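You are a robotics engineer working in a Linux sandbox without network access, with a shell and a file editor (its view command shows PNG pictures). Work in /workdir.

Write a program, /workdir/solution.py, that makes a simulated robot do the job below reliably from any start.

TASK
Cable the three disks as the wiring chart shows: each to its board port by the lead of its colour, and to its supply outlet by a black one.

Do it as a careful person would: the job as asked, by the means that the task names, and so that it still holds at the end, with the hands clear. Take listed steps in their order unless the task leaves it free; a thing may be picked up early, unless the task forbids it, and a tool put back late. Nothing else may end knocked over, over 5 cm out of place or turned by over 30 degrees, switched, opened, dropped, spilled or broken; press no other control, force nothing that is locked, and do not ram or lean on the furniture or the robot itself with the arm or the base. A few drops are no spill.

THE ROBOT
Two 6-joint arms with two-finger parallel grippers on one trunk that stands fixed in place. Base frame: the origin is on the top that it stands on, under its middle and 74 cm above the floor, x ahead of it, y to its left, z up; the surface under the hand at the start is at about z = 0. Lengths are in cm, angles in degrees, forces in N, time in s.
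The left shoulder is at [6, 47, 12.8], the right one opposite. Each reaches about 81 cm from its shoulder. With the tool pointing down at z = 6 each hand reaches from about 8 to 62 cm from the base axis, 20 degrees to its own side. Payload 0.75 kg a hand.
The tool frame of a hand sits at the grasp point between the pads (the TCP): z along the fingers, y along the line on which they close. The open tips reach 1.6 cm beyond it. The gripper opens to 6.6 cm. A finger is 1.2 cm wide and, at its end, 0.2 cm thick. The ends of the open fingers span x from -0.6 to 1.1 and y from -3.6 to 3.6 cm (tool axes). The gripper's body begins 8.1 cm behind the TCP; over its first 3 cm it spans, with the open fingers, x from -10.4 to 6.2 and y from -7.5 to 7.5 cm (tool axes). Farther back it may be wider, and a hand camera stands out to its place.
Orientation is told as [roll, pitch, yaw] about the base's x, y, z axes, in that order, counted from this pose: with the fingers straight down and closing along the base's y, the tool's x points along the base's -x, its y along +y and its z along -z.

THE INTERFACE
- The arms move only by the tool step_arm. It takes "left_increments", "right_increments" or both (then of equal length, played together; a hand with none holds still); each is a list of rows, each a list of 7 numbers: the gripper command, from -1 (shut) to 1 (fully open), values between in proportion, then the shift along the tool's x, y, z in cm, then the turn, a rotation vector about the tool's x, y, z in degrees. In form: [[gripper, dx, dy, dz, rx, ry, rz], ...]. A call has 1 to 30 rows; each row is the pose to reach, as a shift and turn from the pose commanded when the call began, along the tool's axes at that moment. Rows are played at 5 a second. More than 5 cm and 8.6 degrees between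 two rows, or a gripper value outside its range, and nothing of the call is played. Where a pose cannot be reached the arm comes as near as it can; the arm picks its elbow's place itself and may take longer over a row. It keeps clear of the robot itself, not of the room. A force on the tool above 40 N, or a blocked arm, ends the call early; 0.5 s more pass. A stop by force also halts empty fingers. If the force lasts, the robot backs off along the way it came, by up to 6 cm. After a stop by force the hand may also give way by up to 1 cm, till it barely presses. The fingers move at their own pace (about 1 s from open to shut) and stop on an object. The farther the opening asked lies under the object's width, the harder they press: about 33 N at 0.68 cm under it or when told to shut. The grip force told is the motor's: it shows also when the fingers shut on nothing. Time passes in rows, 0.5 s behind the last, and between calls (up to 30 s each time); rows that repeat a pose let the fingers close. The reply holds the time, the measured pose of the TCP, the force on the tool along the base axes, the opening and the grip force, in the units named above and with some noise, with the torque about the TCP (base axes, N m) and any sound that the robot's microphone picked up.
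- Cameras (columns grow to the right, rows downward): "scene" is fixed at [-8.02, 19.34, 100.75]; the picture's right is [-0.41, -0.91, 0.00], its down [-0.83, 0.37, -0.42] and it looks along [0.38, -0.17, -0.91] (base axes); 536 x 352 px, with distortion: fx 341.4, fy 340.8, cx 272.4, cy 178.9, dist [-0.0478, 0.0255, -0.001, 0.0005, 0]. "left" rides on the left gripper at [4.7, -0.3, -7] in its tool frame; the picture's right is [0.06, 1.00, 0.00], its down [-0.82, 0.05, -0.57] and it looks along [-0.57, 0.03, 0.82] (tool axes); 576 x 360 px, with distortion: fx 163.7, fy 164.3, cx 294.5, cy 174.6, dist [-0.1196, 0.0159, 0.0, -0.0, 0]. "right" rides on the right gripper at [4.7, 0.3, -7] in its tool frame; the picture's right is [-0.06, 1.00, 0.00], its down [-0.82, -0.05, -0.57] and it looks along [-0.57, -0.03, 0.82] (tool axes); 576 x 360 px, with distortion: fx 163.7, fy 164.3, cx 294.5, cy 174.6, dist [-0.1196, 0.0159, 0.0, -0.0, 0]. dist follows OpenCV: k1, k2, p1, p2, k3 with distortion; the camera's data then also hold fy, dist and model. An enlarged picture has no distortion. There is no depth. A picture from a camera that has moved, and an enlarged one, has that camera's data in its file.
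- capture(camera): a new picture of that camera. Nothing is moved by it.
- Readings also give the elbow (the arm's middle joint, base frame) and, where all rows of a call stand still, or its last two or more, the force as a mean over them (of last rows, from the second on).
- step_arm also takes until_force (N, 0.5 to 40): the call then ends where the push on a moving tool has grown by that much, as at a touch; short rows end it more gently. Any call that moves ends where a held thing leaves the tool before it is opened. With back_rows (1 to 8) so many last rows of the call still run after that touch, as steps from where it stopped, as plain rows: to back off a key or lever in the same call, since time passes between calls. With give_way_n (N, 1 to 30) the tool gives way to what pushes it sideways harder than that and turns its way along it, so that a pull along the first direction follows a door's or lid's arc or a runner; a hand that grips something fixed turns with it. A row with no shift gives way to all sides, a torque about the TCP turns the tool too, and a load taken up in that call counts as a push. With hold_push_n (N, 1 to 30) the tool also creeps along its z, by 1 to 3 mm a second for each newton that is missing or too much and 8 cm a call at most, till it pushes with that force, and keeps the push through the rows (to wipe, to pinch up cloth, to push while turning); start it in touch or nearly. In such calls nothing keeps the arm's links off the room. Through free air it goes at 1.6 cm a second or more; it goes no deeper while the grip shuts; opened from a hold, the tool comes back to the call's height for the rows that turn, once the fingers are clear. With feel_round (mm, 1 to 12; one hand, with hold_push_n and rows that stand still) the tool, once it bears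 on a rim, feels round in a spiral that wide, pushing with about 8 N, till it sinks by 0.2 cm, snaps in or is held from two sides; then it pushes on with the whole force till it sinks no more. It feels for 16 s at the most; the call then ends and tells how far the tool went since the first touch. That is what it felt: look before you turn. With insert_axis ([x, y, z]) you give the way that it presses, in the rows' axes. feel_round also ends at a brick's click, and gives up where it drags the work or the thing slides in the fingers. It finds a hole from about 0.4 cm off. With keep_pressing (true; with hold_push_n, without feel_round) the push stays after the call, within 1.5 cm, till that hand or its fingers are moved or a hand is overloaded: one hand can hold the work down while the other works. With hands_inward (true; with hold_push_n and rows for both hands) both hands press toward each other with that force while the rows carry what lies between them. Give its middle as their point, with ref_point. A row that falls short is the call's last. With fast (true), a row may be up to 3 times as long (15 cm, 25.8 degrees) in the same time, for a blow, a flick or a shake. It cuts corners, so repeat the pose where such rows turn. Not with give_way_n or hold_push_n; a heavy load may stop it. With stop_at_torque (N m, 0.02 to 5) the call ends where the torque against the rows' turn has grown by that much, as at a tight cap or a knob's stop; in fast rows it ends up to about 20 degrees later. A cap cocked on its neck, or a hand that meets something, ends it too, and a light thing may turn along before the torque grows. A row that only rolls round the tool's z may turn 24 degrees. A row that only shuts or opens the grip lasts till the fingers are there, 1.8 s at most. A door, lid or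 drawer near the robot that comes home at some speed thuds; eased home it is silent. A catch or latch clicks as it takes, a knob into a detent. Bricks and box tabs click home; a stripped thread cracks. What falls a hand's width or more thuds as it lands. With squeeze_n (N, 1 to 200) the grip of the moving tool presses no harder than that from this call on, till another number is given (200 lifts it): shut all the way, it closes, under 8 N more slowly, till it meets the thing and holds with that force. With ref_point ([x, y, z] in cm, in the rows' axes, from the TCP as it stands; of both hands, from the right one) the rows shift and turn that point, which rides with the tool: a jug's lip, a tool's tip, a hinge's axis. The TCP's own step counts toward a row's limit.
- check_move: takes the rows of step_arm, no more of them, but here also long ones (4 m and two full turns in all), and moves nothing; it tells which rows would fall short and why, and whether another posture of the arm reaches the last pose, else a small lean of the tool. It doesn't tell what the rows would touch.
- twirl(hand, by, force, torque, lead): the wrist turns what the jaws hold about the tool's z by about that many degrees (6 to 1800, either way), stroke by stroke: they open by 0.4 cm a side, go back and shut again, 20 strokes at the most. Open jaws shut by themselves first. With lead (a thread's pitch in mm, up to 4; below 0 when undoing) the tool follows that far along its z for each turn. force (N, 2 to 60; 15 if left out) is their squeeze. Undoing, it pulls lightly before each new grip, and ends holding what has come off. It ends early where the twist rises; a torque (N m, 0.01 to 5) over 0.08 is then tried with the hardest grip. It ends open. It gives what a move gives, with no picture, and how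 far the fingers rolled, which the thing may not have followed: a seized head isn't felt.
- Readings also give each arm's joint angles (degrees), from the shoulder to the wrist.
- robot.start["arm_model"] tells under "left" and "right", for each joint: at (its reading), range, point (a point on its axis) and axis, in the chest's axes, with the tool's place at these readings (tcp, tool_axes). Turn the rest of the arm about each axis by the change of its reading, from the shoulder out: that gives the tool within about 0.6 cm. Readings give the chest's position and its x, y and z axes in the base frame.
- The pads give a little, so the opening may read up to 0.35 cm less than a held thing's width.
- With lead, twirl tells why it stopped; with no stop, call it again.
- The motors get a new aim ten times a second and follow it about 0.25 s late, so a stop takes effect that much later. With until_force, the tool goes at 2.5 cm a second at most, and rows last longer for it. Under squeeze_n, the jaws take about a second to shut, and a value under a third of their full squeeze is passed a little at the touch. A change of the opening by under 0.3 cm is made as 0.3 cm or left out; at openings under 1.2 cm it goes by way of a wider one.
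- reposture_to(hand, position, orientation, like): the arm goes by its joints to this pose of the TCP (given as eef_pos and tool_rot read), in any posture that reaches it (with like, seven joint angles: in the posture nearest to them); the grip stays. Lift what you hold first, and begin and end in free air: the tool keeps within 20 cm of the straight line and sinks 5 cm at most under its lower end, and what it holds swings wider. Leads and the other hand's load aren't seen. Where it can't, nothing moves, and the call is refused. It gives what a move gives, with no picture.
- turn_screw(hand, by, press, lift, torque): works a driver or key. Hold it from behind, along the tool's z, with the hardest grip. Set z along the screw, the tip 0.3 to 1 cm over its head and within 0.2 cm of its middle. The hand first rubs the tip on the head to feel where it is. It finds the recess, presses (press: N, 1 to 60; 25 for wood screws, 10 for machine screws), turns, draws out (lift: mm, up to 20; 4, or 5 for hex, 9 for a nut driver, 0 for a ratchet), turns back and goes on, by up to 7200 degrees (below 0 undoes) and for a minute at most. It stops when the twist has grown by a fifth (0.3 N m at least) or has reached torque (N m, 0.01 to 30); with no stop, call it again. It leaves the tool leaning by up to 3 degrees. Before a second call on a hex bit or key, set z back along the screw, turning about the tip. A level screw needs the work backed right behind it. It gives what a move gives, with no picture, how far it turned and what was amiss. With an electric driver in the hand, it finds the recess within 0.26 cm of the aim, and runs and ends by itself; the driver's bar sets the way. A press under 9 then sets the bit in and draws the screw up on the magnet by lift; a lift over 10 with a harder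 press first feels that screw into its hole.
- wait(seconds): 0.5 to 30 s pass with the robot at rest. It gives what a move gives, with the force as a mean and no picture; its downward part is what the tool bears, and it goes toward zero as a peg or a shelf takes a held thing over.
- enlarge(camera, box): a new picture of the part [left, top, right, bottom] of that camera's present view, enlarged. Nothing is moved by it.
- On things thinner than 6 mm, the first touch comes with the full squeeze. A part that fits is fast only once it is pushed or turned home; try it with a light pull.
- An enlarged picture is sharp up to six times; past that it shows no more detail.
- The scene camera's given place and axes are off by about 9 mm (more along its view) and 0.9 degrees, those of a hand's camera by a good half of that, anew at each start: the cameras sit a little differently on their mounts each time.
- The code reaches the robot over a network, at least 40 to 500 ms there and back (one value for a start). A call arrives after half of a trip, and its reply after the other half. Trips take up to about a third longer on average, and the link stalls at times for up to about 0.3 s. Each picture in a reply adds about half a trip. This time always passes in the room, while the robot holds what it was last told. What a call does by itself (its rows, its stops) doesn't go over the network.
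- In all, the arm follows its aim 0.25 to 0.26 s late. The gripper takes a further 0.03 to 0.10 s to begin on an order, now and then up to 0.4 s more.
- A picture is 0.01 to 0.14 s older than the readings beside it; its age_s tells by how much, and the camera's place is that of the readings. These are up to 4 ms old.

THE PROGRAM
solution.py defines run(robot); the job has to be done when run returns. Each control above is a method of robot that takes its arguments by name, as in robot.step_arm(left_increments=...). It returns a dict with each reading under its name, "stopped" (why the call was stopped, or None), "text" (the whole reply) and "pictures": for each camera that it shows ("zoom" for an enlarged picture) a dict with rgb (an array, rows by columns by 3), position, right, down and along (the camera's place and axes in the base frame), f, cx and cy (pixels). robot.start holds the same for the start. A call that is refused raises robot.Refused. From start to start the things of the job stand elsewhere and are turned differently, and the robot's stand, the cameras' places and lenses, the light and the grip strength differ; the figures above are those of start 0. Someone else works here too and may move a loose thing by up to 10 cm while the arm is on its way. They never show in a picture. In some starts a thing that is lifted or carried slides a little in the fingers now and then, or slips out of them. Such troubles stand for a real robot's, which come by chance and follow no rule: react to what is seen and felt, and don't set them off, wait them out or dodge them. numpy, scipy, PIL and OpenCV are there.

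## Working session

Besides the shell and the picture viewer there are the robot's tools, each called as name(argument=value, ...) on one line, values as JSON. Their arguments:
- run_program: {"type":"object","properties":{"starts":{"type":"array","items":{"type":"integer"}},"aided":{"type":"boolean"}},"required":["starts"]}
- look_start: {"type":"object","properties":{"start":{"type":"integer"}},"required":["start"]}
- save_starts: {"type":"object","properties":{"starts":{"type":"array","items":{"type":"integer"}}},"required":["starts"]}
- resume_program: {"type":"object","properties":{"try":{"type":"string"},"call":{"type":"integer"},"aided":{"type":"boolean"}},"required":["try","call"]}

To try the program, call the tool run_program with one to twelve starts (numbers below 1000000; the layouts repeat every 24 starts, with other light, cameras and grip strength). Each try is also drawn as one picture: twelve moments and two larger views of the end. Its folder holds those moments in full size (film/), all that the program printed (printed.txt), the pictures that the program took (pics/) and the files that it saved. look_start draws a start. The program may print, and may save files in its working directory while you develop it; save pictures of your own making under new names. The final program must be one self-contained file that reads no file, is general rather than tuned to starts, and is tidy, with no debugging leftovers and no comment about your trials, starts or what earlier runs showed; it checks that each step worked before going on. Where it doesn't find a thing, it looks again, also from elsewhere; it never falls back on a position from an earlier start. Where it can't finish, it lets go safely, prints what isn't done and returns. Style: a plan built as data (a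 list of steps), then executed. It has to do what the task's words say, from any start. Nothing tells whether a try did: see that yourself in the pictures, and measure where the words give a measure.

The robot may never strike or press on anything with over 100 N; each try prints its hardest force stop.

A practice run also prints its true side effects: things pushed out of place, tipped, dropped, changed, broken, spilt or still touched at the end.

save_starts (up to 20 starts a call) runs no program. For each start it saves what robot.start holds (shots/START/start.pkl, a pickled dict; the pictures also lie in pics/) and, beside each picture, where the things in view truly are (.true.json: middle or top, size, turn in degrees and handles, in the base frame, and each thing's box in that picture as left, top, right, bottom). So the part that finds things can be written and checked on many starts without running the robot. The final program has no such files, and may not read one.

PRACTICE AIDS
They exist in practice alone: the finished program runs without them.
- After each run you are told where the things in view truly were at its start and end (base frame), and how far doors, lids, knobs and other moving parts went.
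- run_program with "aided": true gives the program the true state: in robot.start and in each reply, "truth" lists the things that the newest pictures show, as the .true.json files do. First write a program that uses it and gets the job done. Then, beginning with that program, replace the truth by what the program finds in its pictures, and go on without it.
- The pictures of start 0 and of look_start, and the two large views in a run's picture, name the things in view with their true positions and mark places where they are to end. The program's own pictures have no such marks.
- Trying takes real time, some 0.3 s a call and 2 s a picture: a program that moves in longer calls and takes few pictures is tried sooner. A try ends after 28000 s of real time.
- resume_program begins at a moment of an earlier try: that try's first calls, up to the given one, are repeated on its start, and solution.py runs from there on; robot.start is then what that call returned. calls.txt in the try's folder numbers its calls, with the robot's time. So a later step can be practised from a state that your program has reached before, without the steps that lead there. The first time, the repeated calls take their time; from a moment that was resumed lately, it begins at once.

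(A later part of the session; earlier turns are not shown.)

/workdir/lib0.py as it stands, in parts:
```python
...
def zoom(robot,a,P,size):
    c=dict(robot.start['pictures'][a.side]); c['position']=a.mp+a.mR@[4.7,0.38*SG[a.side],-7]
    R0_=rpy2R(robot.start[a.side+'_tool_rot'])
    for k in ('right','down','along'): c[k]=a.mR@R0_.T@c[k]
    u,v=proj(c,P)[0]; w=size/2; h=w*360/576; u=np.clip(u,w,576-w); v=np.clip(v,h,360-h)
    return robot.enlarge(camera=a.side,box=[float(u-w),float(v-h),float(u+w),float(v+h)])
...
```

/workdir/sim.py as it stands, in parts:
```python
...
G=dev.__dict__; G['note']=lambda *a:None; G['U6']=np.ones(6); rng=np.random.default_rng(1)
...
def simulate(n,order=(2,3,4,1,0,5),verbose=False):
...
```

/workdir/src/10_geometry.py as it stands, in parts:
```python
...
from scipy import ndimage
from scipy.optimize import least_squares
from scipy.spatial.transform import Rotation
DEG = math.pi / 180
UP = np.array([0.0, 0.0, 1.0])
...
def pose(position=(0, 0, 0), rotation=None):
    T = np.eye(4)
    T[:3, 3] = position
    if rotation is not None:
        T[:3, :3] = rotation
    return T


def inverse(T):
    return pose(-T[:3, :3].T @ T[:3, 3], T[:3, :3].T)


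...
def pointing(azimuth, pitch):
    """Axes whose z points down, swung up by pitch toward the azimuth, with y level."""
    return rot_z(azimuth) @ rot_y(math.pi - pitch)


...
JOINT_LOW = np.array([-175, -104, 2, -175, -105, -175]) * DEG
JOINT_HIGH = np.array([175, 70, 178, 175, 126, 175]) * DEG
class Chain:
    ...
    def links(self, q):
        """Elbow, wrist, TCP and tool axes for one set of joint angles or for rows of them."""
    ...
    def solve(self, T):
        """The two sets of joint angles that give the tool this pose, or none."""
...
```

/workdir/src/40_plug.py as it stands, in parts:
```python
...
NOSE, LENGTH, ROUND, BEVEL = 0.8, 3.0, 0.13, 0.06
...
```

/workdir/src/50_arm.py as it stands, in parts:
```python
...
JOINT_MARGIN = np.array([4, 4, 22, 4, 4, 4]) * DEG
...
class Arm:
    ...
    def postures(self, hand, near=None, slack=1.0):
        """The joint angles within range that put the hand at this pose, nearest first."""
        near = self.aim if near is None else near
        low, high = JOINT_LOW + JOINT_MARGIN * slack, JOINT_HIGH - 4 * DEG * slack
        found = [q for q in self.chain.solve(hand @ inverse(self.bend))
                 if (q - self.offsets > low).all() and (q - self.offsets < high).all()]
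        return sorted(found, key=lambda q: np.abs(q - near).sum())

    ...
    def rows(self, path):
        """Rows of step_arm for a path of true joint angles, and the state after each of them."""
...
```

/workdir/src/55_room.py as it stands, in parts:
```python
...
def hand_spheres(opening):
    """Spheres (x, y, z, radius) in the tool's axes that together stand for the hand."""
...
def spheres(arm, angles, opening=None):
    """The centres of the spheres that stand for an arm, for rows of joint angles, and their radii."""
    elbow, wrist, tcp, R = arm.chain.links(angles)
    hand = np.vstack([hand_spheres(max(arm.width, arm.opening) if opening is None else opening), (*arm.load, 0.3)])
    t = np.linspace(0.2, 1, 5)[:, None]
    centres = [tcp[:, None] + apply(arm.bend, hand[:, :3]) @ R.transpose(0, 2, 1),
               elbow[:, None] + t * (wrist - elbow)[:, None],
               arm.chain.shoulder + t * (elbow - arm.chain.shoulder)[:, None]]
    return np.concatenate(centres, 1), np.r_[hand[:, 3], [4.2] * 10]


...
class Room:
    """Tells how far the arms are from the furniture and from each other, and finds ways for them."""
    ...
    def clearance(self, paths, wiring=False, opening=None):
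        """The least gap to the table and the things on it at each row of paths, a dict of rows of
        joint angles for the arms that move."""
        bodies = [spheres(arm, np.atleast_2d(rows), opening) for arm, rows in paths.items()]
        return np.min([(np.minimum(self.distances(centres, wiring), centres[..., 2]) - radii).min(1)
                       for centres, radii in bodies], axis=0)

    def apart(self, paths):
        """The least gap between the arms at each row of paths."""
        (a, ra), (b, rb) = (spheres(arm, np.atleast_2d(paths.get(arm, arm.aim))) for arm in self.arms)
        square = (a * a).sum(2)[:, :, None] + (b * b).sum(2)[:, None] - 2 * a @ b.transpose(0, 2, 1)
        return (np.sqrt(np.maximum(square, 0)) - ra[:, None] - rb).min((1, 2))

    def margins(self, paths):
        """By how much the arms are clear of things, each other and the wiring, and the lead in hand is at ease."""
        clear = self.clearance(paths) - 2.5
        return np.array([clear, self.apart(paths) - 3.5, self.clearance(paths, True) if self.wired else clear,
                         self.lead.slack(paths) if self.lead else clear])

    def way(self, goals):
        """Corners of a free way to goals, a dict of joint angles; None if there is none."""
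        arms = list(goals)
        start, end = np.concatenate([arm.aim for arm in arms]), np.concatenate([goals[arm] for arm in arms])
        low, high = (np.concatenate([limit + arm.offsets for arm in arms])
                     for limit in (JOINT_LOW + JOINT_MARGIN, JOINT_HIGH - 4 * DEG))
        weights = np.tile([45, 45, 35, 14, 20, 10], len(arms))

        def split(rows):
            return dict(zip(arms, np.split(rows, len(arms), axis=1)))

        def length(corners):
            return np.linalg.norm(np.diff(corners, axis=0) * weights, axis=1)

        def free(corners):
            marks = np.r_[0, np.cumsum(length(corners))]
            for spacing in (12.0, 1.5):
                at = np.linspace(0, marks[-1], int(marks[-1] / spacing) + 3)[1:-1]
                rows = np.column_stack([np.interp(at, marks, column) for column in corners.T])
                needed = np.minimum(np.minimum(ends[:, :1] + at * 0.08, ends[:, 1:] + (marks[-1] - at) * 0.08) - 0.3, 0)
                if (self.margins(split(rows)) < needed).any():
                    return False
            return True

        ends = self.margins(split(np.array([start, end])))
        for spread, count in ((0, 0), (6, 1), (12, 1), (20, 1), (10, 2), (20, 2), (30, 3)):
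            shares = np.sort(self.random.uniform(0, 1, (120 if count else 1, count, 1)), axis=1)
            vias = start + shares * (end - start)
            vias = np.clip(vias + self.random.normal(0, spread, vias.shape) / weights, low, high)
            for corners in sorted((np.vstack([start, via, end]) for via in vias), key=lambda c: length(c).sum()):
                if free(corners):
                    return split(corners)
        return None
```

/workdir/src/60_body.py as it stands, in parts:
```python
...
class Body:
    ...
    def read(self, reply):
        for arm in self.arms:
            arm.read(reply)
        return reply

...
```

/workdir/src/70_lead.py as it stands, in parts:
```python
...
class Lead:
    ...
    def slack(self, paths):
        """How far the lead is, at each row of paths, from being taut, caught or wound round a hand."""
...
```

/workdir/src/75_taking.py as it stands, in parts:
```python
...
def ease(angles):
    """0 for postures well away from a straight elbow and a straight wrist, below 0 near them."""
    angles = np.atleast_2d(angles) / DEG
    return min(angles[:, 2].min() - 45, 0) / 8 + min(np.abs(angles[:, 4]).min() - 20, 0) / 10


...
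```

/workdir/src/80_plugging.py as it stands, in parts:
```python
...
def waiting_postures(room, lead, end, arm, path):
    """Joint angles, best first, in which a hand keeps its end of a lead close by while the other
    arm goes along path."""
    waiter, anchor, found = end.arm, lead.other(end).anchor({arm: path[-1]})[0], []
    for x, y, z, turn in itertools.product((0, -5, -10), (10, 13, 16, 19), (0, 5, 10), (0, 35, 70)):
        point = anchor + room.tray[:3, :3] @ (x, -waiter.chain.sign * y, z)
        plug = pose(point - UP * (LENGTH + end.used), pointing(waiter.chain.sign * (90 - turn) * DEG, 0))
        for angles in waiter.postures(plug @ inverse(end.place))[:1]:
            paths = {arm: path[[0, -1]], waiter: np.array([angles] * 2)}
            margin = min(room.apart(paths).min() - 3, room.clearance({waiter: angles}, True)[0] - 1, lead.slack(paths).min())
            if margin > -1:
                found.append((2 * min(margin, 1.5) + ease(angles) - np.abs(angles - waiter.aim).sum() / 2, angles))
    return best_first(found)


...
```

```bash
cd /workdir && cat xlib.py x6.py sim.py dev.py vw.py build.sh
```

```text
import pickle,time,os
np.set_printoptions(precision=2,suppress=True,linewidth=200)
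LOG=[]; TAG=['']
U6=np.array([1,1,1,DEG,DEG,DEG])
def spy_on(body):
    look=body.look
    def spy(arm,*a,**k):
        p=look(arm,*a,**k); LOG.append(dict(side=arm.side,reading=arm.reading,joints=arm.joints,width=arm.width,camera=p.camera,hand=arm.hand,data=dict(rgb=p.rgb,f=p.f,cx=p.centre[0],cy=p.centre[1]),covered=np.packbits(p.covered),tag=TAG[0])); p.e=LOG[-1]; return p
    body.look=spy
def dump(body,name='log.pkl'):
    pickle.dump(dict(log=LOG,tray=body.room.tray,arms={a.side:dict(offsets=a.offsets,bend=a.bend,mount=a.mount,given=a.given_mount) for a in body.arms}),open(name,'wb'))
def truth(robot,key,cam='scene'):
    for t in robot.capture(camera=cam).get('truth',[]):
        if key in t['name'] and 'plug' in t['name']: print('     T',t['name'][:3],t['centre'],t['size'],'yaw',t['yaw'],'tilt',t['tilt'])
def begin(robot):
    body=Body(robot)
    for arm in body.arms: body.synchronise(arm)
    rest(body,*body.arms); locate_tray(body)
    for arm in (body.right,body.left): learn_arm(body,arm)
    spy_on(body); return body
def gr(theta,x=0.0,back=1.15):
    R=rot_y(-theta*DEG); return pose(np.array([x,0,-NOSE-back])-R[:,2]*TIP,R)
def back(T,d): return T@pose((0,0,-d))
def note(*a): print('  ',*[round(float(x),2) if isinstance(x,(float,np.floating)) else x for x in a])
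def run(robot):
  body=begin(robot); L,R=body.arms
  try:
    TAG[0]='chart'; wiring=study_chart(body); note(wiring,body.room.chart[:3,3],body.room.tray[:3,3],yaw_of(body.room.tray)/DEG)
    TAG[0]='scan'; scan_table(body); note([(p.colour[:3]+p.kind.name[0],round(p.score,2),middle_of(p.place)[:2].round().tolist()) for p in body.plugs])
    leads=leads_for(body.room,wiring)
    for k in ORDER:
        lead=body.room.lead=leads[k]
        for step in plan_lead(body,lead):
            print(step.action.__name__,step.arm.side,step.end.name,len(LOG)); TAG[0]=step.action.__name__
            step.action(body,lead,step.end,step.arm,*step.details)
        body.room.lead=None; robot.capture(camera='scene')
    TAG[0]='end'
    for arm,az in ((L,-50),(R,20)):
        watch(body,arm,apply(body.room.tray,(2,0,12)),az*DEG,45*DEG,32); body.look(arm,tray_points(body.room.tray)+UP*4); rest(body,arm)
  except Trouble as e: print('TROUBLE',e)
  finally: dump(body)
ORDER=(2,3,4,1,0,5)
import dev
from dev import *
import traceback
G=dev.__dict__; G['note']=lambda *a:None; G['U6']=np.ones(6); rng=np.random.default_rng(1)
class Pic:
    e={}
    def __init__(s,c): s.camera=c
ROWS=[0]
def play(self,paths,hold=0,**o):
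    ROWS[0]+=len(next(iter(paths.values())))
    for arm,rows in paths.items():
        arm.told=arm.joints=rows[-1]-arm.offsets; arm.reading=arm.command=arm.chain.tool(arm.told)
        if arm.opening>0: arm.width=arm.opening
def grip(self,arm,opening,**o): arm.opening=opening; arm.width=opening or max(arm.width-2.72,0.2)
Body.play=play; Body.grip=grip; Body.wait=lambda s,t:None; Body.look=lambda s,arm,*a,**k:Pic(arm.hand@arm.mount); Body.synchronise=lambda s,a:None
G['check_hold']=lambda b,e:None
G['refit_plug']=lambda p,c,k,g,s,e:(g,0.9)
HID={}
def hanging(pics,colour,kind,middle,reach):
    end=[e for e in BODY.room.lead.ends if e.state=='hanging'][0]; holder=BODY.room.lead.other(end).arm; key=id(end.place)
    if key not in HID: HID[key]=(end.place,inverse(holder.hand)@pose(rng.normal(0,1.5,3))@end.place@motion(np.r_[0,0,0,rng.normal(0,8,2)*DEG,rng.normal(0,20)*DEG]))
    return 0.7,holder.hand@HID[key][1]
G['hanging_plug']=hanging
G['sight_socket']=lambda body,arm,end,plug: body.room.tray@end.socket
G['press']=lambda body,arm,socket,**o: body.glide(arm,raised(arm.hand,-1.1))
G['standing_out']=lambda *a:0.0
def layout(n):
    f='layouts.pkl'; D=pickle.load(open(f,'rb')) if glob.glob(f) else {}
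    return D[n]
def simulate(n,order=(2,3,4,1,0,5),verbose=False):
    global BODY
    tray,chart,plugs=layout(n); body=BODY=Body(FakeRobot(n)); room=body.room; room.tray,room.chart=tray,chart
    body.plugs=[Sighting(s,c,{'data':DATA,'wide':WIDE,'thick':THICK}[k],T) for s,c,k,T in plugs]
    for arm in body.arms: play(body,{arm:REST[None]})
    leads=leads_for(room,{1:('red',1,1),2:('yellow',2,2),3:('blue',3,3)}); t0=time.time(); ROWS[0]=0; out=[]
    for k in order:
        lead=room.lead=leads[k]; s=f'{lead.colour[:3]}{k//2+1}:'
        try:
            for step in plan_lead(body,lead):
                s+=f' {step.action.__name__[:4]}-{step.arm.side[0]}{lead.ends.index(step.end)}'; t=time.time()
                step.action(body,lead,step.end,step.arm,*step.details)
                if time.time()-t>4: s+=f'[{time.time()-t:.0f}s]'
        except Trouble as e:
            s+=f' !!{e} @'+'/'.join(f.name for f in traceback.extract_tb(e.__traceback__)[1:])
            for arm in body.arms: arm.opening=OPEN; arm.load=np.zeros(3); play(body,{arm:REST[None]})
        out.append(s)
    print(n,tray[:2,3],f'{time.time()-t0:.0f}s rows',ROWS[0]); print('   '+'\n   '.join(s for s in out if verbose or '!!' in s or '[' in s))
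if __name__=='__main__':
    for n in eval(sys.argv[1]): simulate(n,verbose=len(sys.argv)>2)
import glob,pickle,json,sys,time
exec(''.join(open(f).read() for f in sorted(glob.glob('/workdir/src/[0-9][0-9]_*.py'))))
from mont import mont
np.set_printoptions(precision=2,suppress=True,linewidth=200)
def campose(c): return pose(c['position'],Rotation.from_matrix(np.array([c['right'],c['down'],c['along']]).T).as_matrix())
def readpose(o,side): return pose(o[side+'_eef_pos'],Rotation.from_euler('xyz',o[side+'_tool_rot'],degrees=True).as_matrix()@np.diag([-1.,1,-1]))
def loadpic(f):
    c=json.load(open(f[:-4]+'.json')); c['rgb']=cv2.imread(f)[...,::-1].copy(); return Picture(c,campose(c))
def overlay(pic,items,k=1.0,gamma=0.6):
    im=cv2.resize(((pic.rgb[...,::-1]/255.)**gamma*255).astype(np.uint8),None,fx=k,fy=k,interpolation=cv2.INTER_CUBIC)
    for j,(shape,place) in enumerate(items):
        for u,v in ((shape.marks(pic,place,3)[1]+0.5)*k-0.5).round().astype(int): im[v,u]=[(255,0,255),(255,255,0),(0,255,0)][j%3]
    return im
class FakeRobot:
    def __init__(s,n): s.start=pickle.load(open(f'/workdir/shots/{n%24}/start.pkl','rb'))
def load_survey(d,n):
    o=pickle.load(open(d+'/survey.pkl','rb')); body=Body(FakeRobot(n)); body.room.tray=o['tray']; pics=[]
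    for a in body.arms:
        m=o['arms'][a.side]; a.offsets,a.bend,a.mount,a.given_mount=m['offsets'],m['bend'],m['mount'],m['given']
    for e in o['log']:
        a=getattr(body,e['side']); p=Picture(e['data'],a.truly(e['reading'],e['joints'])@a.mount); p.tag=e['tag']; p.side=e['side']; p.e=e
        p.covered=np.unpackbits(e['covered'])[:p.covered.size].reshape(p.covered.shape); pics.append(p)
    return o,body,pics
def covshow(im,p):
    k=im.shape[0]/p.covered.shape[0]; c,_=cv2.findContours(p.covered.copy(),cv2.RETR_LIST,cv2.CHAIN_APPROX_SIMPLE); cv2.drawContours(im,[(x*k).astype(np.int32) for x in c],-1,(255,255,0),1); return im
def load_log(d,n,name='log.pkl'):
    o=pickle.load(open(d+'/'+name,'rb')); body=Body(FakeRobot(n)); body.room.tray=o['tray']; pics=[]
    for a in body.arms:
        m=o['arms'][a.side]; a.offsets,a.bend,a.mount,a.given_mount=m['offsets'],m['bend'],m['mount'],m['given']
    for e in o['log']:
        p=Picture(e['data'],e['camera']); p.tag=e['tag']; p.side=e['side']; p.e=e
        p.covered=np.unpackbits(e['covered'])[:p.covered.size].reshape(p.covered.shape); pics.append(p)
    return o,body,pics
def lab(im,t): cv2.putText(im,str(t),(3,14),0,0.5,(255,0,255),1); return im
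from dev import *
d=sys.argv[1]; n=int(d.split('start')[1]); o,body,pics=load_log(d,n)
if len(sys.argv)==2: print(' | '.join(f'{i} {p.tag} {p.side[0]}' for i,p in enumerate(pics)))
else:
    ids=eval(sys.argv[2]); sc=float(sys.argv[3]) if len(sys.argv)>3 else 0.7
    mont([lab(cv2.resize(overlay(pics[i],[],1.0,0.7),None,fx=sc,fy=sc,interpolation=cv2.INTER_AREA),f'{i} {pics[i].tag} {pics[i].side[0]}') for i in ids],cols=int(1620//(576*sc)))
#!/bin/sh
# build.sh [experiment.py]: concatenates the sources (and an experiment that overrides run) to solution.py
cd /workdir; cat src/[0-9][0-9]_*.py "$@" > solution.py; python3 -m py_compile solution.py
```

View /workdir/start0/pics/000_scene.png

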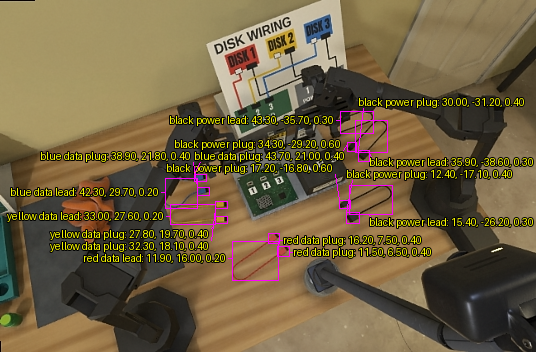

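```bash
cd /workdir && python3 - <<'E'
import re
f='src/55_room.py'; s=open(f).read()
s=s.replace('''    """The centres of the spheres that stand for an arm, for rows of joint angles, and their radii."""
    elbow, wrist, tcp, R = arm.chain.links(angles)
    hand = np.vstack([hand_spheres(max(arm.width, arm.opening) if opening is None else opening), (*arm.load, 0.3)])
''','''    """The centres of the spheres that stand for an arm, for rows of joint angles, and their radii.

    The hand is taken as it is, or as empty if an opening is given."""
    elbow, wrist, tcp, R = arm.chain.links(angles)
    hand = hand_spheres(opening) if opening else np.vstack([hand_spheres(max(arm.width, arm.opening)), (*arm.load, 0.3)])
''')
open(f,'w').write(s)
E
python3 sim.py "(5,16,12)" v
```

```text
5 [23.01 -6.41] 59s rows 1643
   yel2: pick-l0 take-r1 plug-l0 plug-r1 !!there is no free way for the arm @plug_in/travel
   bla2: pick-r0 clam-l1 plug-r0 !!there is no free way for the arm @plug_in/travel
   blu3: pick-l1 take-r0 plug-r0 !!there is no free way for the arm @plug_in/travel
   bla1: pick-r1 take-l0 plug-l0[22s] plug-r1
   red1: pick-l0 take-r1 plug-l0 plug-r1
   bla3: !!there is no way to fit the black lead @plan_lead
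16 [ 28.24 -26.62] 17s rows 250
   yel2: pick-l1 take-r0 let_-l1 !!there is no free way for the arm @let_go/travel
   bla2: pick-r0 !!the right arm can't lift the lead @pick/lift
   blu3: !!there is no way to fit the blue lead @plan_lead
   bla1: pick-r0 !!the right arm can't lift the lead @pick/lift
   red1: pick-r0 !!the right arm can't lift the lead @pick/lift
   bla3: !!there is no way to fit the black lead @plan_lead
12 [33.52 -6.96] 36s rows 1649
   yel2: pick-l1 take-r0 plug-r0 plug-l1
   bla2: pick-r0 clam-l1 plug-r0 !!there is no free way for the arm @plug_in/travel
   blu3: pick-l1 take-r0 plug-r0[16s] plug-l1
   bla1: pick-r1 take-l0 plug-l0[12s] plug-r1
   red1: pick-l0 take-r1 plug-l0 plug-r1
   bla3: !!there is no way to fit the black lead @plan_lead
```

```bash
cd /workdir && cat >> sim.py <<'E'
E
python3 - <<'E'
s=open('/workdir/sim.py').read()
s=s.replace("def layout(n):",'''_way=Room.way
def way(self,goals):
    t=time.time(); r=_way(self,goals)
    if DBG and (r is None or time.time()-t>3):
        paths={a:np.linspace(a.aim,q,9) for a,q in goals.items()}
        print('   way',r is not None,round(time.time()-t,1),[(a.side,(a.aim/DEG).round(),(q/DEG).round()) for a,q in goals.items()]); print(self.margins(paths).round(1))
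    return r
Room.way=way; DBG=len(sys.argv)>2 and sys.argv[2]=='d'
def layout(n):''')
open('/workdir/sim.py','w').write(s)
E
python3 sim.py "(5,)" d 2>&1 | head -120
```

```text
   way False 1.9 [('right', array([ 38., -21., 132.,  33.,  24., -42.]), array([ 90.,  29.,  85., 126., -71., -74.]))]
[[ 2.4  6.   7.6  7.8  7.2  6.3  3.  -0.6  3.7]
 [50.4 44.9 39.6 35.6 31.8 28.5 26.5 26.7 29.1]
 [-2.6 -0.7  0.8  1.1  0.4 -1.3 -3.9 -7.1 -5.6]
 [ 4.2  7.1  3.9 -0.4 -2.5 -2.6  0.9  9.   9. ]]
   way False 5.7 [('right', array([  87.,  -33.,  156., -119.,  -22.,   97.]), array([ 71.,  -3., 112., -54.,  60.,  90.])), ('left', array([102.,  28.,  57.,  80., -32.,  96.]), array([ 83.,  15.,  80., -48.,  66.,  76.]))]
[[ 0.2  2.   3.3  4.6  4.9  6.7  5.4  4.3  3.2]
 [ 4.   0.9 -1.1 -2.1 -1.4 -0.8 -1.1 -3.4  0.3]
 [ 2.7  4.5  2.   0.5 -1.9 -1.3 -1.4 -2.2 -3.3]
 [-4.1 -2.5 -1.2 -0.3 -0.9 -2.8 -3.6 -1.7  2.8]]
   way False 6.3 [('right', array([  87.,  -33.,  156., -119.,  -22.,   97.]), array([ 71.,  -3., 112., -54.,  60.,  90.])), ('left', array([102.,  28.,  57.,  80., -32.,  96.]), array([ 83.,   9.,  89., -49.,  65.,  78.]))]
[[ 0.2  2.1  3.3  4.4  4.2  6.4  5.4  4.3  3.2]
 [ 4.   1.2 -0.4 -1.1 -0.3  0.1 -0.9 -1.   3.2]
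 [ 2.7  4.6  2.   0.5 -1.9 -1.3 -1.4 -2.2 -3.3]
 [-4.1 -2.5 -0.9  0.3 -0.4 -2.3 -2.7 -0.1  3.4]]
   way False 4.0 [('right', array([  87.,  -33.,  156., -119.,  -22.,   97.]), array([ 71.,  -3., 112., -54.,  60.,  90.])), ('left', array([102.,  28.,  57.,  80., -32.,  96.]), array([ 90.,  15.,  80., -49.,  71.,  81.]))]
[[ 0.2  1.4  1.9  2.6  1.9  3.   4.6  4.3  3.2]
 [ 4.   1.2 -0.9 -0.5  0.2  0.3  2.1  0.9  1. ]
 [ 2.7  3.9  2.   0.5 -1.9 -1.3 -1.4 -2.2 -3.3]
 [-4.1 -2.6 -1.9 -1.9 -1.7 -2.8 -3.6 -2.8 -0.2]]
   way False 4.2 [('right', array([  87.,  -33.,  156., -119.,  -22.,   97.]), array([ 71.,  -3., 112., -54.,  60.,  90.])), ('left', array([102.,  28.,  57.,  80., -32.,  96.]), array([ 76.,  10.,  87., -48.,  60.,  73.]))]
[[ 0.2  2.8  4.8  6.8  7.6  7.2  5.4  4.3  3.2]
 [ 4.   0.9 -0.6 -0.8 -0.8 -3.6 -3.9 -1.8  1.4]
 [ 2.7  5.1  2.   0.5 -1.9 -1.3 -1.4 -2.2 -3.3]
 [-4.1 -2.4 -0.5  1.6 -0.  -2.  -2.   3.3  4.5]]
   way False 5.3 [('right', array([  87.,  -33.,  156., -119.,  -22.,   97.]), array([ 71.,  -3., 112., -54.,  60.,  90.])), ('left', array([102.,  28.,  57.,  80., -32.,  96.]), array([ 67.,  11.,  87., -16.,  34.,  21.]))]
[[ 0.2  3.7  6.3  8.1  9.3  7.2  5.4  4.3  3.2]
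 [ 4.   1.   0.7 -2.1 -4.2 -4.4 -5.  -4.3  1.1]
 [ 2.7  5.1  2.   0.5 -1.9 -1.3 -1.4 -2.2 -3.3]
 [-4.1 -2.3 -0.4  1.7  3.2  2.4  2.2  4.   7. ]]
   way True 3.4 [('left', array([ 12., -22., 105.,   0.,  88.,  12.]), array([131.,  14.,  76., -26., 118., 135.]))]
[[10.1 10.2 10.2 10.2 10.2 10.1  5.9 -0.6  1.5]
 [19.6 17.  12.7  6.4 -0.9 -8.6 -7.2 -5.   0.9]
 [12.6 12.7 12.7 10.9  7.1  5.2  8.4  1.9  4. ]
 [ 9.   9.   9.   9.   9.   5.3 -1.3 -1.6  3.1]]
   way False 6.1 [('left', array([128., -19., 139., -47.,  48.,  86.]), array([ 79.,  21.,  79., -51.,  79.,  94.])), ('right', array([86., 35., 46., 94., 43., 94.]), array([ 78., -12., 113., -50.,  58.,  77.]))]
[[ 7.2  6.1  2.7  1.1  1.3  4.9  7.5  4.6  3.2]
 [ 0.9  0.1 -4.6 -4.9 -4.5 -4.5 -3.7 -1.2  1.9]
 [ 9.7  8.6  5.2  3.6  3.8  0.6 -3.5 -3.5 -3.3]
 [-3.5  1.9  2.6  2.6  4.2  9.   8.9  6.2  3.4]]
   way False 6.1 [('left', array([128., -19., 139., -47.,  48.,  86.]), array([ 79.,  21.,  79., -51.,  79.,  94.])), ('right', array([86., 35., 46., 94., 43., 94.]), array([ 69.,  -8., 110., -47.,  52.,  70.]))]
[[ 7.2  6.1  2.7  1.1  1.3  4.9  7.5  4.6  3.2]
 [ 0.9  0.2 -3.1 -5.3 -4.6 -3.9 -2.6 -2.4 -0.2]
 [ 9.7  8.6  5.2  3.6  3.8  0.6 -3.5 -3.5 -3.3]
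 [-3.5  1.8  3.6  5.4  6.9  3.   3.6  6.6  4.5]]
   way False 5.4 [('left', array([128., -19., 139., -47.,  48.,  86.]), array([ 79.,  21.,  79., -51.,  79.,  94.])), ('right', array([86., 35., 46., 94., 43., 94.]), array([ 88.,  -8., 110., -51.,  66.,  85.]))]
[[ 7.2  5.1  2.7  1.1  1.3  4.9  7.5  4.6  3.2]
 [ 0.9 -0.3 -4.9 -6.  -5.2 -4.5 -4.6 -2.8 -0.8]
 [ 9.7  7.6  5.2  3.6  3.8  0.6 -3.5 -3.5 -3.3]
 [-3.5  2.1  1.1 -1.  -2.8 -2.4 -0.2  0.5 -0.2]]
   way False 5.0 [('left', array([128., -19., 139., -47.,  48.,  86.]), array([ 79.,  21.,  79., -51.,  79.,  94.])), ('right', array([86., 35., 46., 94., 43., 94.]), array([ 59.,  -7., 108.,  -6.,  29.,   7.]))]
[[ 7.2  6.1  2.7  1.1  1.3  4.9  7.5  4.6  3.2]
 [ 0.9  1.7 -0.8 -0.9 -2.  -1.9 -3.9 -0.8 -0.1]
 [ 9.7  8.6  5.2  3.6  3.8  0.6 -3.5 -3.5 -3.3]
 [-3.5  0.1  2.6  4.6  3.   0.8  1.3  7.1  7. ]]
5 [23.01 -6.41] 64s rows 1643
   yel2: pick-l0 take-r1 plug-l0 plug-r1 !!there is no free way for the arm @plug_in/travel
   bla2: pick-r0 clam-l1 plug-r0 !!there is no free way for the arm @plug_in/travel
   blu3: pick-l1 take-r0 plug-r0 !!there is no free way for the arm @plug_in/travel
   bla1: pick-r1 take-l0[4s] plug-l0[23s] plug-r1
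   red1: pick-l0 take-r1 plug-l0 plug-r1
   bla3: !!there is no way to fit the black lead @plan_lead
```

```bash
cd /workdir && python3 - <<'E'
f='src/55_room.py'; s=open(f).read()
i=s.index('    def way(self, goals):')
s=s[:i]+'''    def way(self, goals):
        """Corners of a free way to goals, a dict of joint angles; None if there is none.

        The way is a band that is pushed out of whatever it passes through. Near its ends it needs
        no more room than there is."""
        arms, weights = list(goals), np.tile([45, 45, 35, 14, 20, 10], len(goals))
        start, end, low, high = (np.concatenate(rows) * weights for rows in zip(*(
            (arm.aim, goals[arm], JOINT_LOW + JOINT_MARGIN / 2 + arm.offsets, JOINT_HIGH - 2 * DEG + arm.offsets)
            for arm in arms)))

        def split(rows):
            return dict(zip(arms, np.split(rows.reshape(-1, len(weights)) / weights, len(arms), axis=1)))

        def lack(band, probes):
            at = np.r_[0, np.cumsum(np.linalg.norm(np.diff(band, axis=0), axis=1))]
            needed = np.minimum(np.minimum(ends[:, :1] + at * 0.08, ends[:, 1:] + (at[-1] - at) * 0.08), 0)
            return needed[..., None] - self.margins(split(band[:, None] + probes)).reshape(4, len(band), -1)

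        ends, probes = self.margins(split(np.array([start, end]))), np.vstack([0 * weights, 0.2 * np.eye(len(weights))])
        t = np.linspace(0, 1, int(np.linalg.norm(end - start) / 5) + 8)[:, None]
        inner = len(t) - 2
        tension = 0.03 * np.kron(2 * np.eye(inner) - np.eye(inner, k=1) - np.eye(inner, k=-1), np.eye(len(weights)))
        for bulge in (0, 6, 12, 12, 20, 20):
            band = start + t * (end - start) + np.sin(math.pi * t) * self.random.normal(0, bulge, len(weights))
            for turn in range(16):
                band[1:-1] = np.clip(band[1:-1], low, high)
                lacks = lack(band, probes)[:, 1:-1]
                if lacks[..., 0].max() < 0.3 and (turn > 3 or not bulge):
                    if lack(ndimage.zoom(band, (3, 1), order=1), probes[:1]).max() < 0.6:
                        return split(band)
                slopes = (lacks[..., 1:] - lacks[..., :1]) / 0.2 * (lacks[..., :1] > -0.6)
                push = np.einsum("mrj,mr->rj", slopes, np.minimum(lacks[..., 0] + 0.6, 4))
                H = tension + block_diag(*np.einsum("mrj,mrk->rjk", slopes, slopes)) + 0.004 * np.eye(len(tension))
                step = np.linalg.solve(H, (0.03 * np.diff(band, 2, axis=0) - push).ravel()).reshape(inner, -1)
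                band[1:-1] += step * min(1, 8 / np.linalg.norm(step, axis=1).max())
        return None
'''
open(f,'w').write(s)
f='src/10_geometry.py'; s=open(f).read()
s=s.replace("from scipy.optimize","from scipy.linalg import block_diag\nfrom scipy.optimize")
open(f,'w').write(s)
E
export OMP_NUM_THREADS=1; python3 sim.py "(5,12)" d 2>&1 | head -80
python3 - <<'E'
import json,glob
for n in range(24):
    f=glob.glob(f'/workdir/shots/{n}/**/*scene*.true.json',recursive=True)
    if not f: print(n,'none'); continue
    T=json.load(open(f[0])); T=T if isinstance(T,list) else T.get('things',T)
    print(n,[(t['name'],t.get('centre',t.get('top')),t.get('yaw')) for t in T if 'tray' in t['name'] or 'board'==t['name'][-5:]])
E
```

```text
   way True 3.4 [('right', array([ 95.,  28.,  84., 128., -76., -72.]), array([ 12., -22., 105.,   0.,  88.,  12.]))]
[[-0.1  3.7  8.7  9.8 10.  10.1  9.2  9.3 10.1]
 [30.7 24.2 23.3 24.3 28.7 35.5 45.3 54.8 64.3]
 [-1.  -3.6  1.7  5.9  8.7  9.8  8.4  7.7 12.6]
 [ 3.4  5.1  4.6  6.6  6.6  6.6  6.6  6.6  6.6]]
   way False 4.6 [('left', array([ 12., -22., 105.,   0.,  88.,  12.]), array([131.,  14.,  76., -26., 118., 135.]))]
[[10.1 10.2 10.2 10.2 10.2 10.1  5.9 -0.6  1.5]
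 [19.6 17.1 12.7  6.4 -0.9 -8.7 -7.2 -5.   0.6]
 [12.6 12.7 12.7 12.   9.2  7.2  8.4  1.9  4. ]
 [ 9.   9.   9.   9.   9.   5.3 -1.3 -1.3  3.1]]
   way False 5.5 [('left', array([ 12., -22., 105.,   0.,  88.,  12.]), array([131.,  14.,  76., -26., 118., 135.]))]
[[10.1 10.2 10.2 10.2 10.2 10.1  5.9 -0.6  1.5]
 [19.6 17.  12.7  6.4 -0.9 -8.6 -7.2 -5.   0.9]
 [12.6 12.7 12.7 12.   9.2  7.2  8.4  1.9  4. ]
 [ 9.   9.   9.   9.   9.   5.3 -1.3 -1.3  3.1]]
   way False 4.0 [('right', array([139., -42., 130., -36.,  79.,  72.]), array([  73.,  -52.,  155., -137.,  -44.,  112.]))]
[[ 9.3  9.3  9.2  9.1  9.   9.   8.9  8.8  8.5]
 [ 0.6 -1.6 -2.4 -1.7 -1.5 -1.5  0.1  2.6  6.8]
 [11.8 11.8 11.7 11.6 11.5 11.5 10.3  8.5  8. ]
 [ 2.7 -0.  -0.8  0.9  1.   1.1 -0.3 -1.6  1.7]]
5 [23.01 -6.41] 29s rows 1021
   yel2: pick-l0 take-r1 plug-l0 plug-r1
   bla2: pick-r0 clam-l1 !!there is no free way for the arm @clamp/find_in_reach/find_hanging/travel
   blu3: pick-l1 take-r0 plug-r0 plug-l1
   bla1: pick-r1 take-l0 !!there is no free way for the arm @take/find_in_reach/find_hanging/travel
   red1: pick-l0 take-r1 !!there is no free way for the arm @take/close_in/travel
   bla3: !!there is no way to fit the black lead @plan_lead
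   way True 3.1 [('left', array([117., -20., 152., -84.,  49., 124.]), array([ 67.,  29.,  67., -50.,  72.,  82.])), ('right', array([ 80.,  27.,  58., 102.,  30.,  82.]), array([ 53.,   0., 100., -39.,  41.,  53.]))]
[[ 7.9  7.6  5.4  5.9  8.2  9.8  8.8  5.   3.2]
 [ 5.   3.4  0.5 -1.6 -2.9 -1.8 -2.4 -2.4 -0.1]
 [10.4 10.1  7.5  6.9  5.1  0.7 -2.8 -2.9 -3.3]
 [-3.3  1.8  6.   7.   3.1  0.2  1.9  6.3  4.5]]
12 [33.52 -6.96] 15s rows 1262
   yel2: pick-l1 take-r0 plug-r0 plug-l1
   bla2: pick-r0 clam-l1 plug-r0 !!there is no free way for the arm @plug_in/travel
   blu3: pick-l1 take-r0 plug-r0 plug-l1
   bla1: pick-r1 take-l0 plug-l0 plug-r1
   red1: pick-l0 take-r1 plug-l0 plug-r1
   bla3: !!there is no way to fit the black lead @plan_lead
0 []
1 []
2 []
3 []
4 []
5 []
6 []
7 []
8 []
9 []
10 []
11 []
12 []
13 []
14 []
15 []
16 []
17 []
18 []
19 []
20 []
21 []
22 []
23 []
```

```bash
cd /workdir && python3 - <<'E'
f='src/55_room.py'; s=open(f).read()
i=s.index('    def way(self, goals):')
s=s[:i]+'''    def way(self, goals):
        """Corners of a free way to goals, a dict of joint angles; None if there is none.

        Random trees grow from both ends till they meet. Near its ends a way needs no more room than there is."""
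        arms, weights = list(goals), np.tile([45, 45, 35, 14, 20, 10], len(goals))
        start, end, low, high = (np.concatenate(rows) * weights for rows in zip(*(
            (arm.aim, goals[arm], JOINT_LOW + JOINT_MARGIN + arm.offsets, JOINT_HIGH - 4 * DEG + arm.offsets)
            for arm in arms)))

        def split(rows):
            return dict(zip(arms, np.split(np.array(rows) / weights, len(arms), axis=1)))

        def free_part(a, b):
            """The rows on the line from a to b up to the first that isn't free, and whether that is all of them."""
            rows = np.linspace(a, b, int(np.linalg.norm(b - a) / 1.5) + 2)
            away = np.linalg.norm(rows[:, None] - [start, end], axis=2)
            free = (self.margins(split(rows)) > np.minimum((ends[:, None] + 0.08 * away).min(2), 0) - 0.3).all(0)
            return (rows, True) if free.all() else (rows[:free.argmin()], False)

        def grow(tree, target, reach):
            """Extend the branch that ends nearest to target. Returns it, and whether it has got there."""
            branch = tree[np.linalg.norm([branch[-1] for branch in tree] - target, axis=1).argmin()]
            rows, whole = free_part(branch[-1], branch[-1] + (target - branch[-1]) * min(
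                1, reach / (np.linalg.norm(target - branch[-1]) + 1e-9)))
            if whole or len(rows) > 2:
                branch = branch + [rows[-1 if whole else -2]]
                tree.append(branch)
            return branch, whole

        def shortened(corners):
            for _ in range(60 * (len(corners) > 2)):
                at = np.sort(self.random.uniform(-0.3, len(corners) - 0.7, 2).clip(0, len(corners) - 1))
                a, b = np.transpose([np.interp(at, range(len(corners)), column) for column in np.transpose(corners)])
                if math.ceil(at[1]) - math.floor(at[0]) > 1 and free_part(a, b)[1]:
                    corners = corners[:math.ceil(at[0])] + [a, b] + corners[math.floor(at[1]) + 1:]
            return split(corners)

        ends, trees = self.margins(split([start, end])), ([[start]], [[end]])
        if free_part(start, end)[1]:
            return split([start, end])
        for turn in range(1200):
            target = start + (end - start) * self.random.uniform() + self.random.normal(0, min(5 + turn / 12, 30), len(start))
            branch, _ = grow(trees[turn % 2], np.clip(target, low, high), 20)
            other, met = grow(trees[1 - turn % 2], branch[-1], math.inf)
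            if met:
                return shortened((branch + other[-2::-1])[::-1 if turn % 2 else 1])
        return None
'''
s=s.replace("self.apart(paths) - 3.5","self.apart(paths) - 2.5")
open(f,'w').write(s)
f='src/10_geometry.py'; s=open(f).read()
s=s.replace("from scipy.linalg import block_diag\n","")
open(f,'w').write(s)
E
export OMP_NUM_THREADS=1; python3 sim.py "(5,12)" d 2>&1 | head -60; ls shots/3 shots/3/pics; head -c 1500 shots/3/pics/*scene*.true.json
```

```text
   way True 3.8 [('left', array([ 12., -22., 105.,   0.,  88.,  12.]), array([131.,  14.,  76., -26., 118., 135.]))]
[[10.1 10.2 10.2 10.2 10.2 10.1  5.9 -0.6  1.5]
 [20.6 18.1 13.7  7.4  0.1 -7.7 -6.2 -4.   1.6]
 [12.6 12.7 12.7 12.   9.2  7.2  8.4  1.9  4. ]
 [ 9.   9.   9.   9.   9.   5.3 -1.3 -1.3  3.1]]
   way True 4.0 [('left', array([ 12., -22., 105.,   0.,  88.,  12.]), array([131.,  14.,  76., -26., 118., 135.]))]
[[10.1 10.2 10.2 10.2 10.2 10.1  5.9 -0.6  1.5]
 [20.6 18.  13.7  7.4  0.1 -7.6 -6.2 -4.   1.9]
 [12.6 12.7 12.7 12.   9.2  7.2  8.4  1.9  4. ]
 [ 9.   9.   9.   9.   9.   5.3 -1.3 -1.3  3.1]]
5 [23.01 -6.41] 29s rows 1532
   yel2: pick-l0 take-r1 plug-l0 plug-r1
   bla2: pick-r0 clam-l1[6s] plug-r0 !!there is no free way for the arm @plug_in/travel
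   blu3: pick-l1 take-r0 plug-r0 plug-l1
   bla1: pick-r1 take-l0[5s] plug-l0 plug-r1
   red1: pick-l0 take-r1 plug-l0 plug-r1
   bla3: !!there is no way to fit the black lead @plan_lead
12 [33.52 -6.96] 16s rows 1343
   yel2: pick-l1 take-r0 plug-r0 plug-l1
   bla2: pick-r0 clam-l1 plug-r0 !!there is no free way for the arm @plug_in/travel
   blu3: pick-l1 take-r0 plug-r0 plug-l1
   bla1: pick-r1 take-l0 plug-l0 plug-r1
   red1: pick-l0 take-r1 plug-l0 plug-r1
   bla3: !!there is no way to fit the black lead @plan_lead
shots/3:
pics
start.pkl

shots/3/pics:
000_left.json
000_left.png
000_left.true.json
000_right.json
000_right.png
000_right.true.json
000_scene.json
000_scene.png
000_scene.true.json
{"time_s": 0.0, "things": [{"name": "red data lead", "centre": [17.9, 26.1, 0.2], "corners": [[17.0, 18.4, 0.4], [21.7, 19.3, 0.4], [18.4, 32.4, 0.2], [15.2, 31.7, 0.2]], "top_z": 0.5, "box": [259, 277, 298, 341]}, {"name": "red data plug", "centre": [17.3, 16.6, 0.4], "size": [0.8, 1.6, 3.0], "yaw": 101.0, "tilt": 90, "foot_top_z": [0.0, 0.9], "box": [288, 265, 299, 279]}, {"name": "red data plug", "centre": [22.0, 17.5, 0.4], "size": [0.8, 1.6, 3.0], "yaw": 101.0, "tilt": 90, "foot_top_z": [0.0, 0.9], "box": [258, 264, 268, 278]}, {"name": "black power lead", "centre": [17.2, -26.4, 0.3], "corners": [[17.1, -32.6, 0.2], [20.3, -31.8, 0.2], [17.7, -18.6, 0.6], [13.1, -19.8, 0.4]], "top_z": 0.6, "box": [307, 171, 336, 189]}, {"name": "black power plug", "centre": [12.6, -18.0, 0.4], "size": [0.8, 2.5, 3.0], "yaw": -76.0, "tilt": 90, "foot_top_z": [0.0, 0.9], "box": [330, 189, 340, 196]}, {"name": "black power plug", "centre": [17.3, -16.9, 0.6], "size": [1.1, 1.6, 3.0], "yaw": -76.0, "tilt": 90, "foot_top_z": [0.0, 1.1], "box": [311, 188, 320, 197]}, {"name": "yellow data lead",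 "centre": [35.6, 22.7, 0.2], "corners": [[37.2, 14.9, 0.4], [37.7, 28.4, 0.2], [34.5, 29.1, 0.2], [32.5, 15.8, 0.4]], "top_z": 0.5, "box": [140, 251, 205, 307]}, {"name": "yellow data plug", "centre": [32.1, 14.1, 0.4], "size": [0.8, 1.6, 3.0], "yaw": 84.0, "tilt": 90, "foot_top_z": [0.0, 0.9], "box": [201, 248, 218, 260]}, {"name": "yellow data plug", "centre": [36.8, 13.1, 0.4], "size": [0.8, 1.6, 3
```

```bash
cd /workdir && cat > t7.py <<'E'
import sys; sys.argv=['x','()']
from sim import *
import sim
def wp(room, lead, end, arm, path):
    waiter, anchor, found = end.arm, lead.other(end).anchor({arm: path[-1]})[0], []
    print('path',(path[[0,-1]]/DEG).round(),anchor)
    for x, y, z, turn in itertools.product((0, -5, -10), (10, 13, 16, 19), (0, 5, 10), (0, 35, 70)):
        point = anchor + room.tray[:3, :3] @ (x, -waiter.chain.sign * y, z)
        plug = pose(point - UP * (LENGTH + end.used), pointing(waiter.chain.sign * (90 - turn) * DEG, 0))
        for angles in waiter.postures(plug @ inverse(end.place))[:1]:
            paths = {arm: path[[0, -1]], waiter: np.array([angles] * 2)}
            m=(room.apart(paths).min() - 3, room.clearance({waiter: angles}, True)[0] - 1, lead.slack(paths).min())
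            found.append((min(m),(x,y,z,turn),np.round(m,1)))
    for f in sorted(found,key=lambda f:-f[0])[:8]: print(f)
    return old(room,lead,end,arm,path)
old=G['waiting_postures']; G['waiting_postures']=wp
simulate(12,(2,3))
E
python3 t7.py; python3 - <<'E'
import json,glob
for n in range(24):
    T=json.load(open(f'/workdir/shots/{n}/pics/000_scene.true.json'))['things']
    if n==0: print([t['name'] for t in T])
    import numpy as np
    P=np.array([t['centre'] for t in T if 'plug' in t['name']]); print(n,P.mean(0).round(1),P.min(0)[:2],P.max(0)[:2],len(P))
E
```

```text
path [[ 64.  21.  79. -50.  60.  78.]
 [ 64.  24.  86. -55.  54.  87.]] [42.24 -4.46 17.28]
(np.float64(4.59878053314327), (0, 13, 10, 0), array([4.6, 8.9, 4.6]))
(np.float64(4.2369453857597925), (0, 16, 5, 35), array([6.5, 5. , 4.2]))
(np.float64(4.236945385759789), (0, 16, 5, 0), array([6.9, 5. , 4.2]))
(np.float64(3.967294990461207), (0, 13, 10, 35), array([4. , 8.9, 4.6]))
(np.float64(3.914029152200807), (0, 13, 5, 0), array([4.5, 3.9, 6.5]))
(np.float64(3.526076638023522), (0, 13, 5, 35), array([3.5, 3.9, 6.5]))
(np.float64(2.9885177332411716), (-5, 16, 5, 0), array([5.2, 6.2, 3. ]))
(np.float64(2.9885177332411668), (-5, 16, 5, 35), array([5.1, 6.2, 3. ]))
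path [[ 62.  16.  88. -51.  57.  79.]
 [ 62.  19.  94. -56.  51.  89.]] [42.49 -7.65 17.28]
(np.float64(-2.6999999999999753), (0, 16, 10, 35), array([ 6.1, -2.7, -2.4]))
(np.float64(-2.6999999999999984), (0, 16, 10, 0), array([ 5.9, -2.7, -2.4]))
(np.float64(-2.700000000000018), (0, 16, 10, 70), array([ 1.8, -2.7, -2.4]))
(np.float64(-3.0192212959431366), (-5, 16, 10, 35), array([ 4.1, -2.7, -3. ]))
(np.float64(-3.0192212959431366), (-5, 16, 10, 70), array([ 3.9, -2.7, -3. ]))
(np.float64(-3.019221295943151), (-5, 16, 10, 0), array([ 4.3, -2.7, -3. ]))
(np.float64(-3.1468827043884886), (0, 19, 5, 70), array([ 4.3, -2.6, -3.1]))
(np.float64(-3.1468827043885064), (0, 19, 5, 0), array([ 8.4, -0.7, -3.1]))
12 [33.52 -6.96] 6s rows 442
   bla2: pick-r0 clam-l1 plug-r0 !!there is no free way for the arm @plug_in/travel
['red data lead', 'red data plug', 'red data plug', 'black power lead', 'black power plug', 'black power plug', 'yellow data lead', 'yellow data plug', 'yellow data plug', 'black power lead', 'black power plug', 'black power plug', 'blue data lead', 'blue data plug', 'blue data plug', 'black power lead']
0 [26.4  0.   0.4] [ 11.5 -31.2] [43.7 21.8] 10
1 [31.  -0.6  0.4] [ 17.2 -31.5] [43.4 21.3] 10
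2 [30.  -0.8  0.4] [ 15.9 -31.3] [45.1 19.9] 10
3 [28.7  0.8  0.4] [ 12.6 -27.9] [43.4 18.5] 10
4 [29.3  3.2  0.4] [ 13.1 -25.3] [49.9 26.1] 10
5 [18.7 -1.2  0.4] [ -2.2 -30.8] [34.6 19.8] 10
6 [27.6  1.8  0.4] [  9.3 -26.9] [47.1 25.5] 10
7 [29.2 -5.5  0.4] [ 15.  -36.4] [44.8 14.7] 10
8 [32.1 -2.4  0.4] [ 16.6 -30.4] [55.2 18.3] 10
9 [23.6  6.3  0.4] [  5.7 -25. ] [43.9 25.1] 10
10 [28.3  0.1  0.4] [ 10.1 -27.7] [53.9 20.3] 10
11 [30.6  3.8  0.4] [ 20.1 -25.7] [44.2 24.3] 10
12 [32.1 -1.3  0.4] [ 22.2 -32.3] [46.2 19.1] 10
13 [30.5 -1.3  0.4] [ 18.9 -32. ] [46.  20.6] 10
14 [21.8  3.5  0.4] [  5.1 -26.9] [37.5 26.5] 10
15 [30.8  5.3  0.4] [ 18.8 -23.8] [48.4 25.5] 10
16 [ 32.9 -22.6   0.4] [ 17.1 -51.8] [56.2 -0.4] 10
17 [29.  -3.3  0.4] [ 14.8 -34.7] [48.5 15.6] 10
18 [25.7 -0.1  0.4] [  8.9 -30.3] [44.7 20.2] 10
19 [25.7 -0.2  0.4] [  8.8 -30.7] [43.6 20.6] 10
20 [23.7  4.5  0.4] [  2.9 -25.2] [39.8 22.6] 10
21 [31.1 -3.6  0.4] [ 19.2 -32.2] [46.4 20. ] 10
22 [29.7 -0.7  0.4] [ 16.3 -29.8] [44.4 20.1] 10
23 [26.9  6.4  0.4] [ 11.4 -24.2] [43.4 25.2] 10
```

```bash
cd /workdir && python3 - <<'E'
f='src/80_plugging.py'; s=open(f).read()
s=s.replace('''            margin = min(room.apart(paths).min() - 3, room.clearance({waiter: angles}, True)[0] - 1, lead.slack(paths).min())
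            if margin > -1:
                found.append((2 * min(margin, 1.5) + ease(angles) - np.abs(angles - waiter.aim).sum() / 2, angles))
''','''            margin = min(room.apart(paths).min() - 2.5, room.clearance({waiter: angles})[0] - 2, lead.slack(paths).min())
            if margin > -1:
                merit = 2 * min(margin, 1.5) + min(room.clearance({waiter: angles}, True)[0], 1) / 3 + ease(angles)
                found.append((merit - np.abs(angles - waiter.aim).sum() / 2, angles))
''')
open(f,'w').write(s)
E
export OMP_NUM_THREADS=1; python3 sim.py "(5,12)" v 2>&1 | head -60; ./build.sh xlib.py x6.py
```

```text
5 [23.01 -6.41] 50s rows 1690
   yel2: pick-l0 take-r1 plug-l0 plug-r1
   bla2: pick-r0 clam-l1[6s] plug-r0 pass-r1 !!there is no free way for the arm @pass_over/close_in/travel
   blu3: pick-l1 take-r0 plug-r0 plug-l1
   bla1: pick-r1 take-l0[6s] plug-l0 plug-r1
   red1: pick-l0 take-r1 plug-l0 plug-r1
   bla3: !!there is no way to fit the black lead @plan_lead
12 [33.52 -6.96] 34s rows 1382
   yel2: pick-l1 take-r0 plug-r0 plug-l1
   bla2: pick-r0 clam-l1 plug-r0 pass-r1 !!there is no free way for the arm @pass_over/close_in/travel
   blu3: pick-l1 take-r0 plug-r0 plug-l1
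   bla1: pick-r1 take-l0 plug-l0 plug-r1
   red1: pick-l0 take-r1 plug-l0 plug-r1
   bla3: !!there is no way to fit the black lead @plan_lead
```

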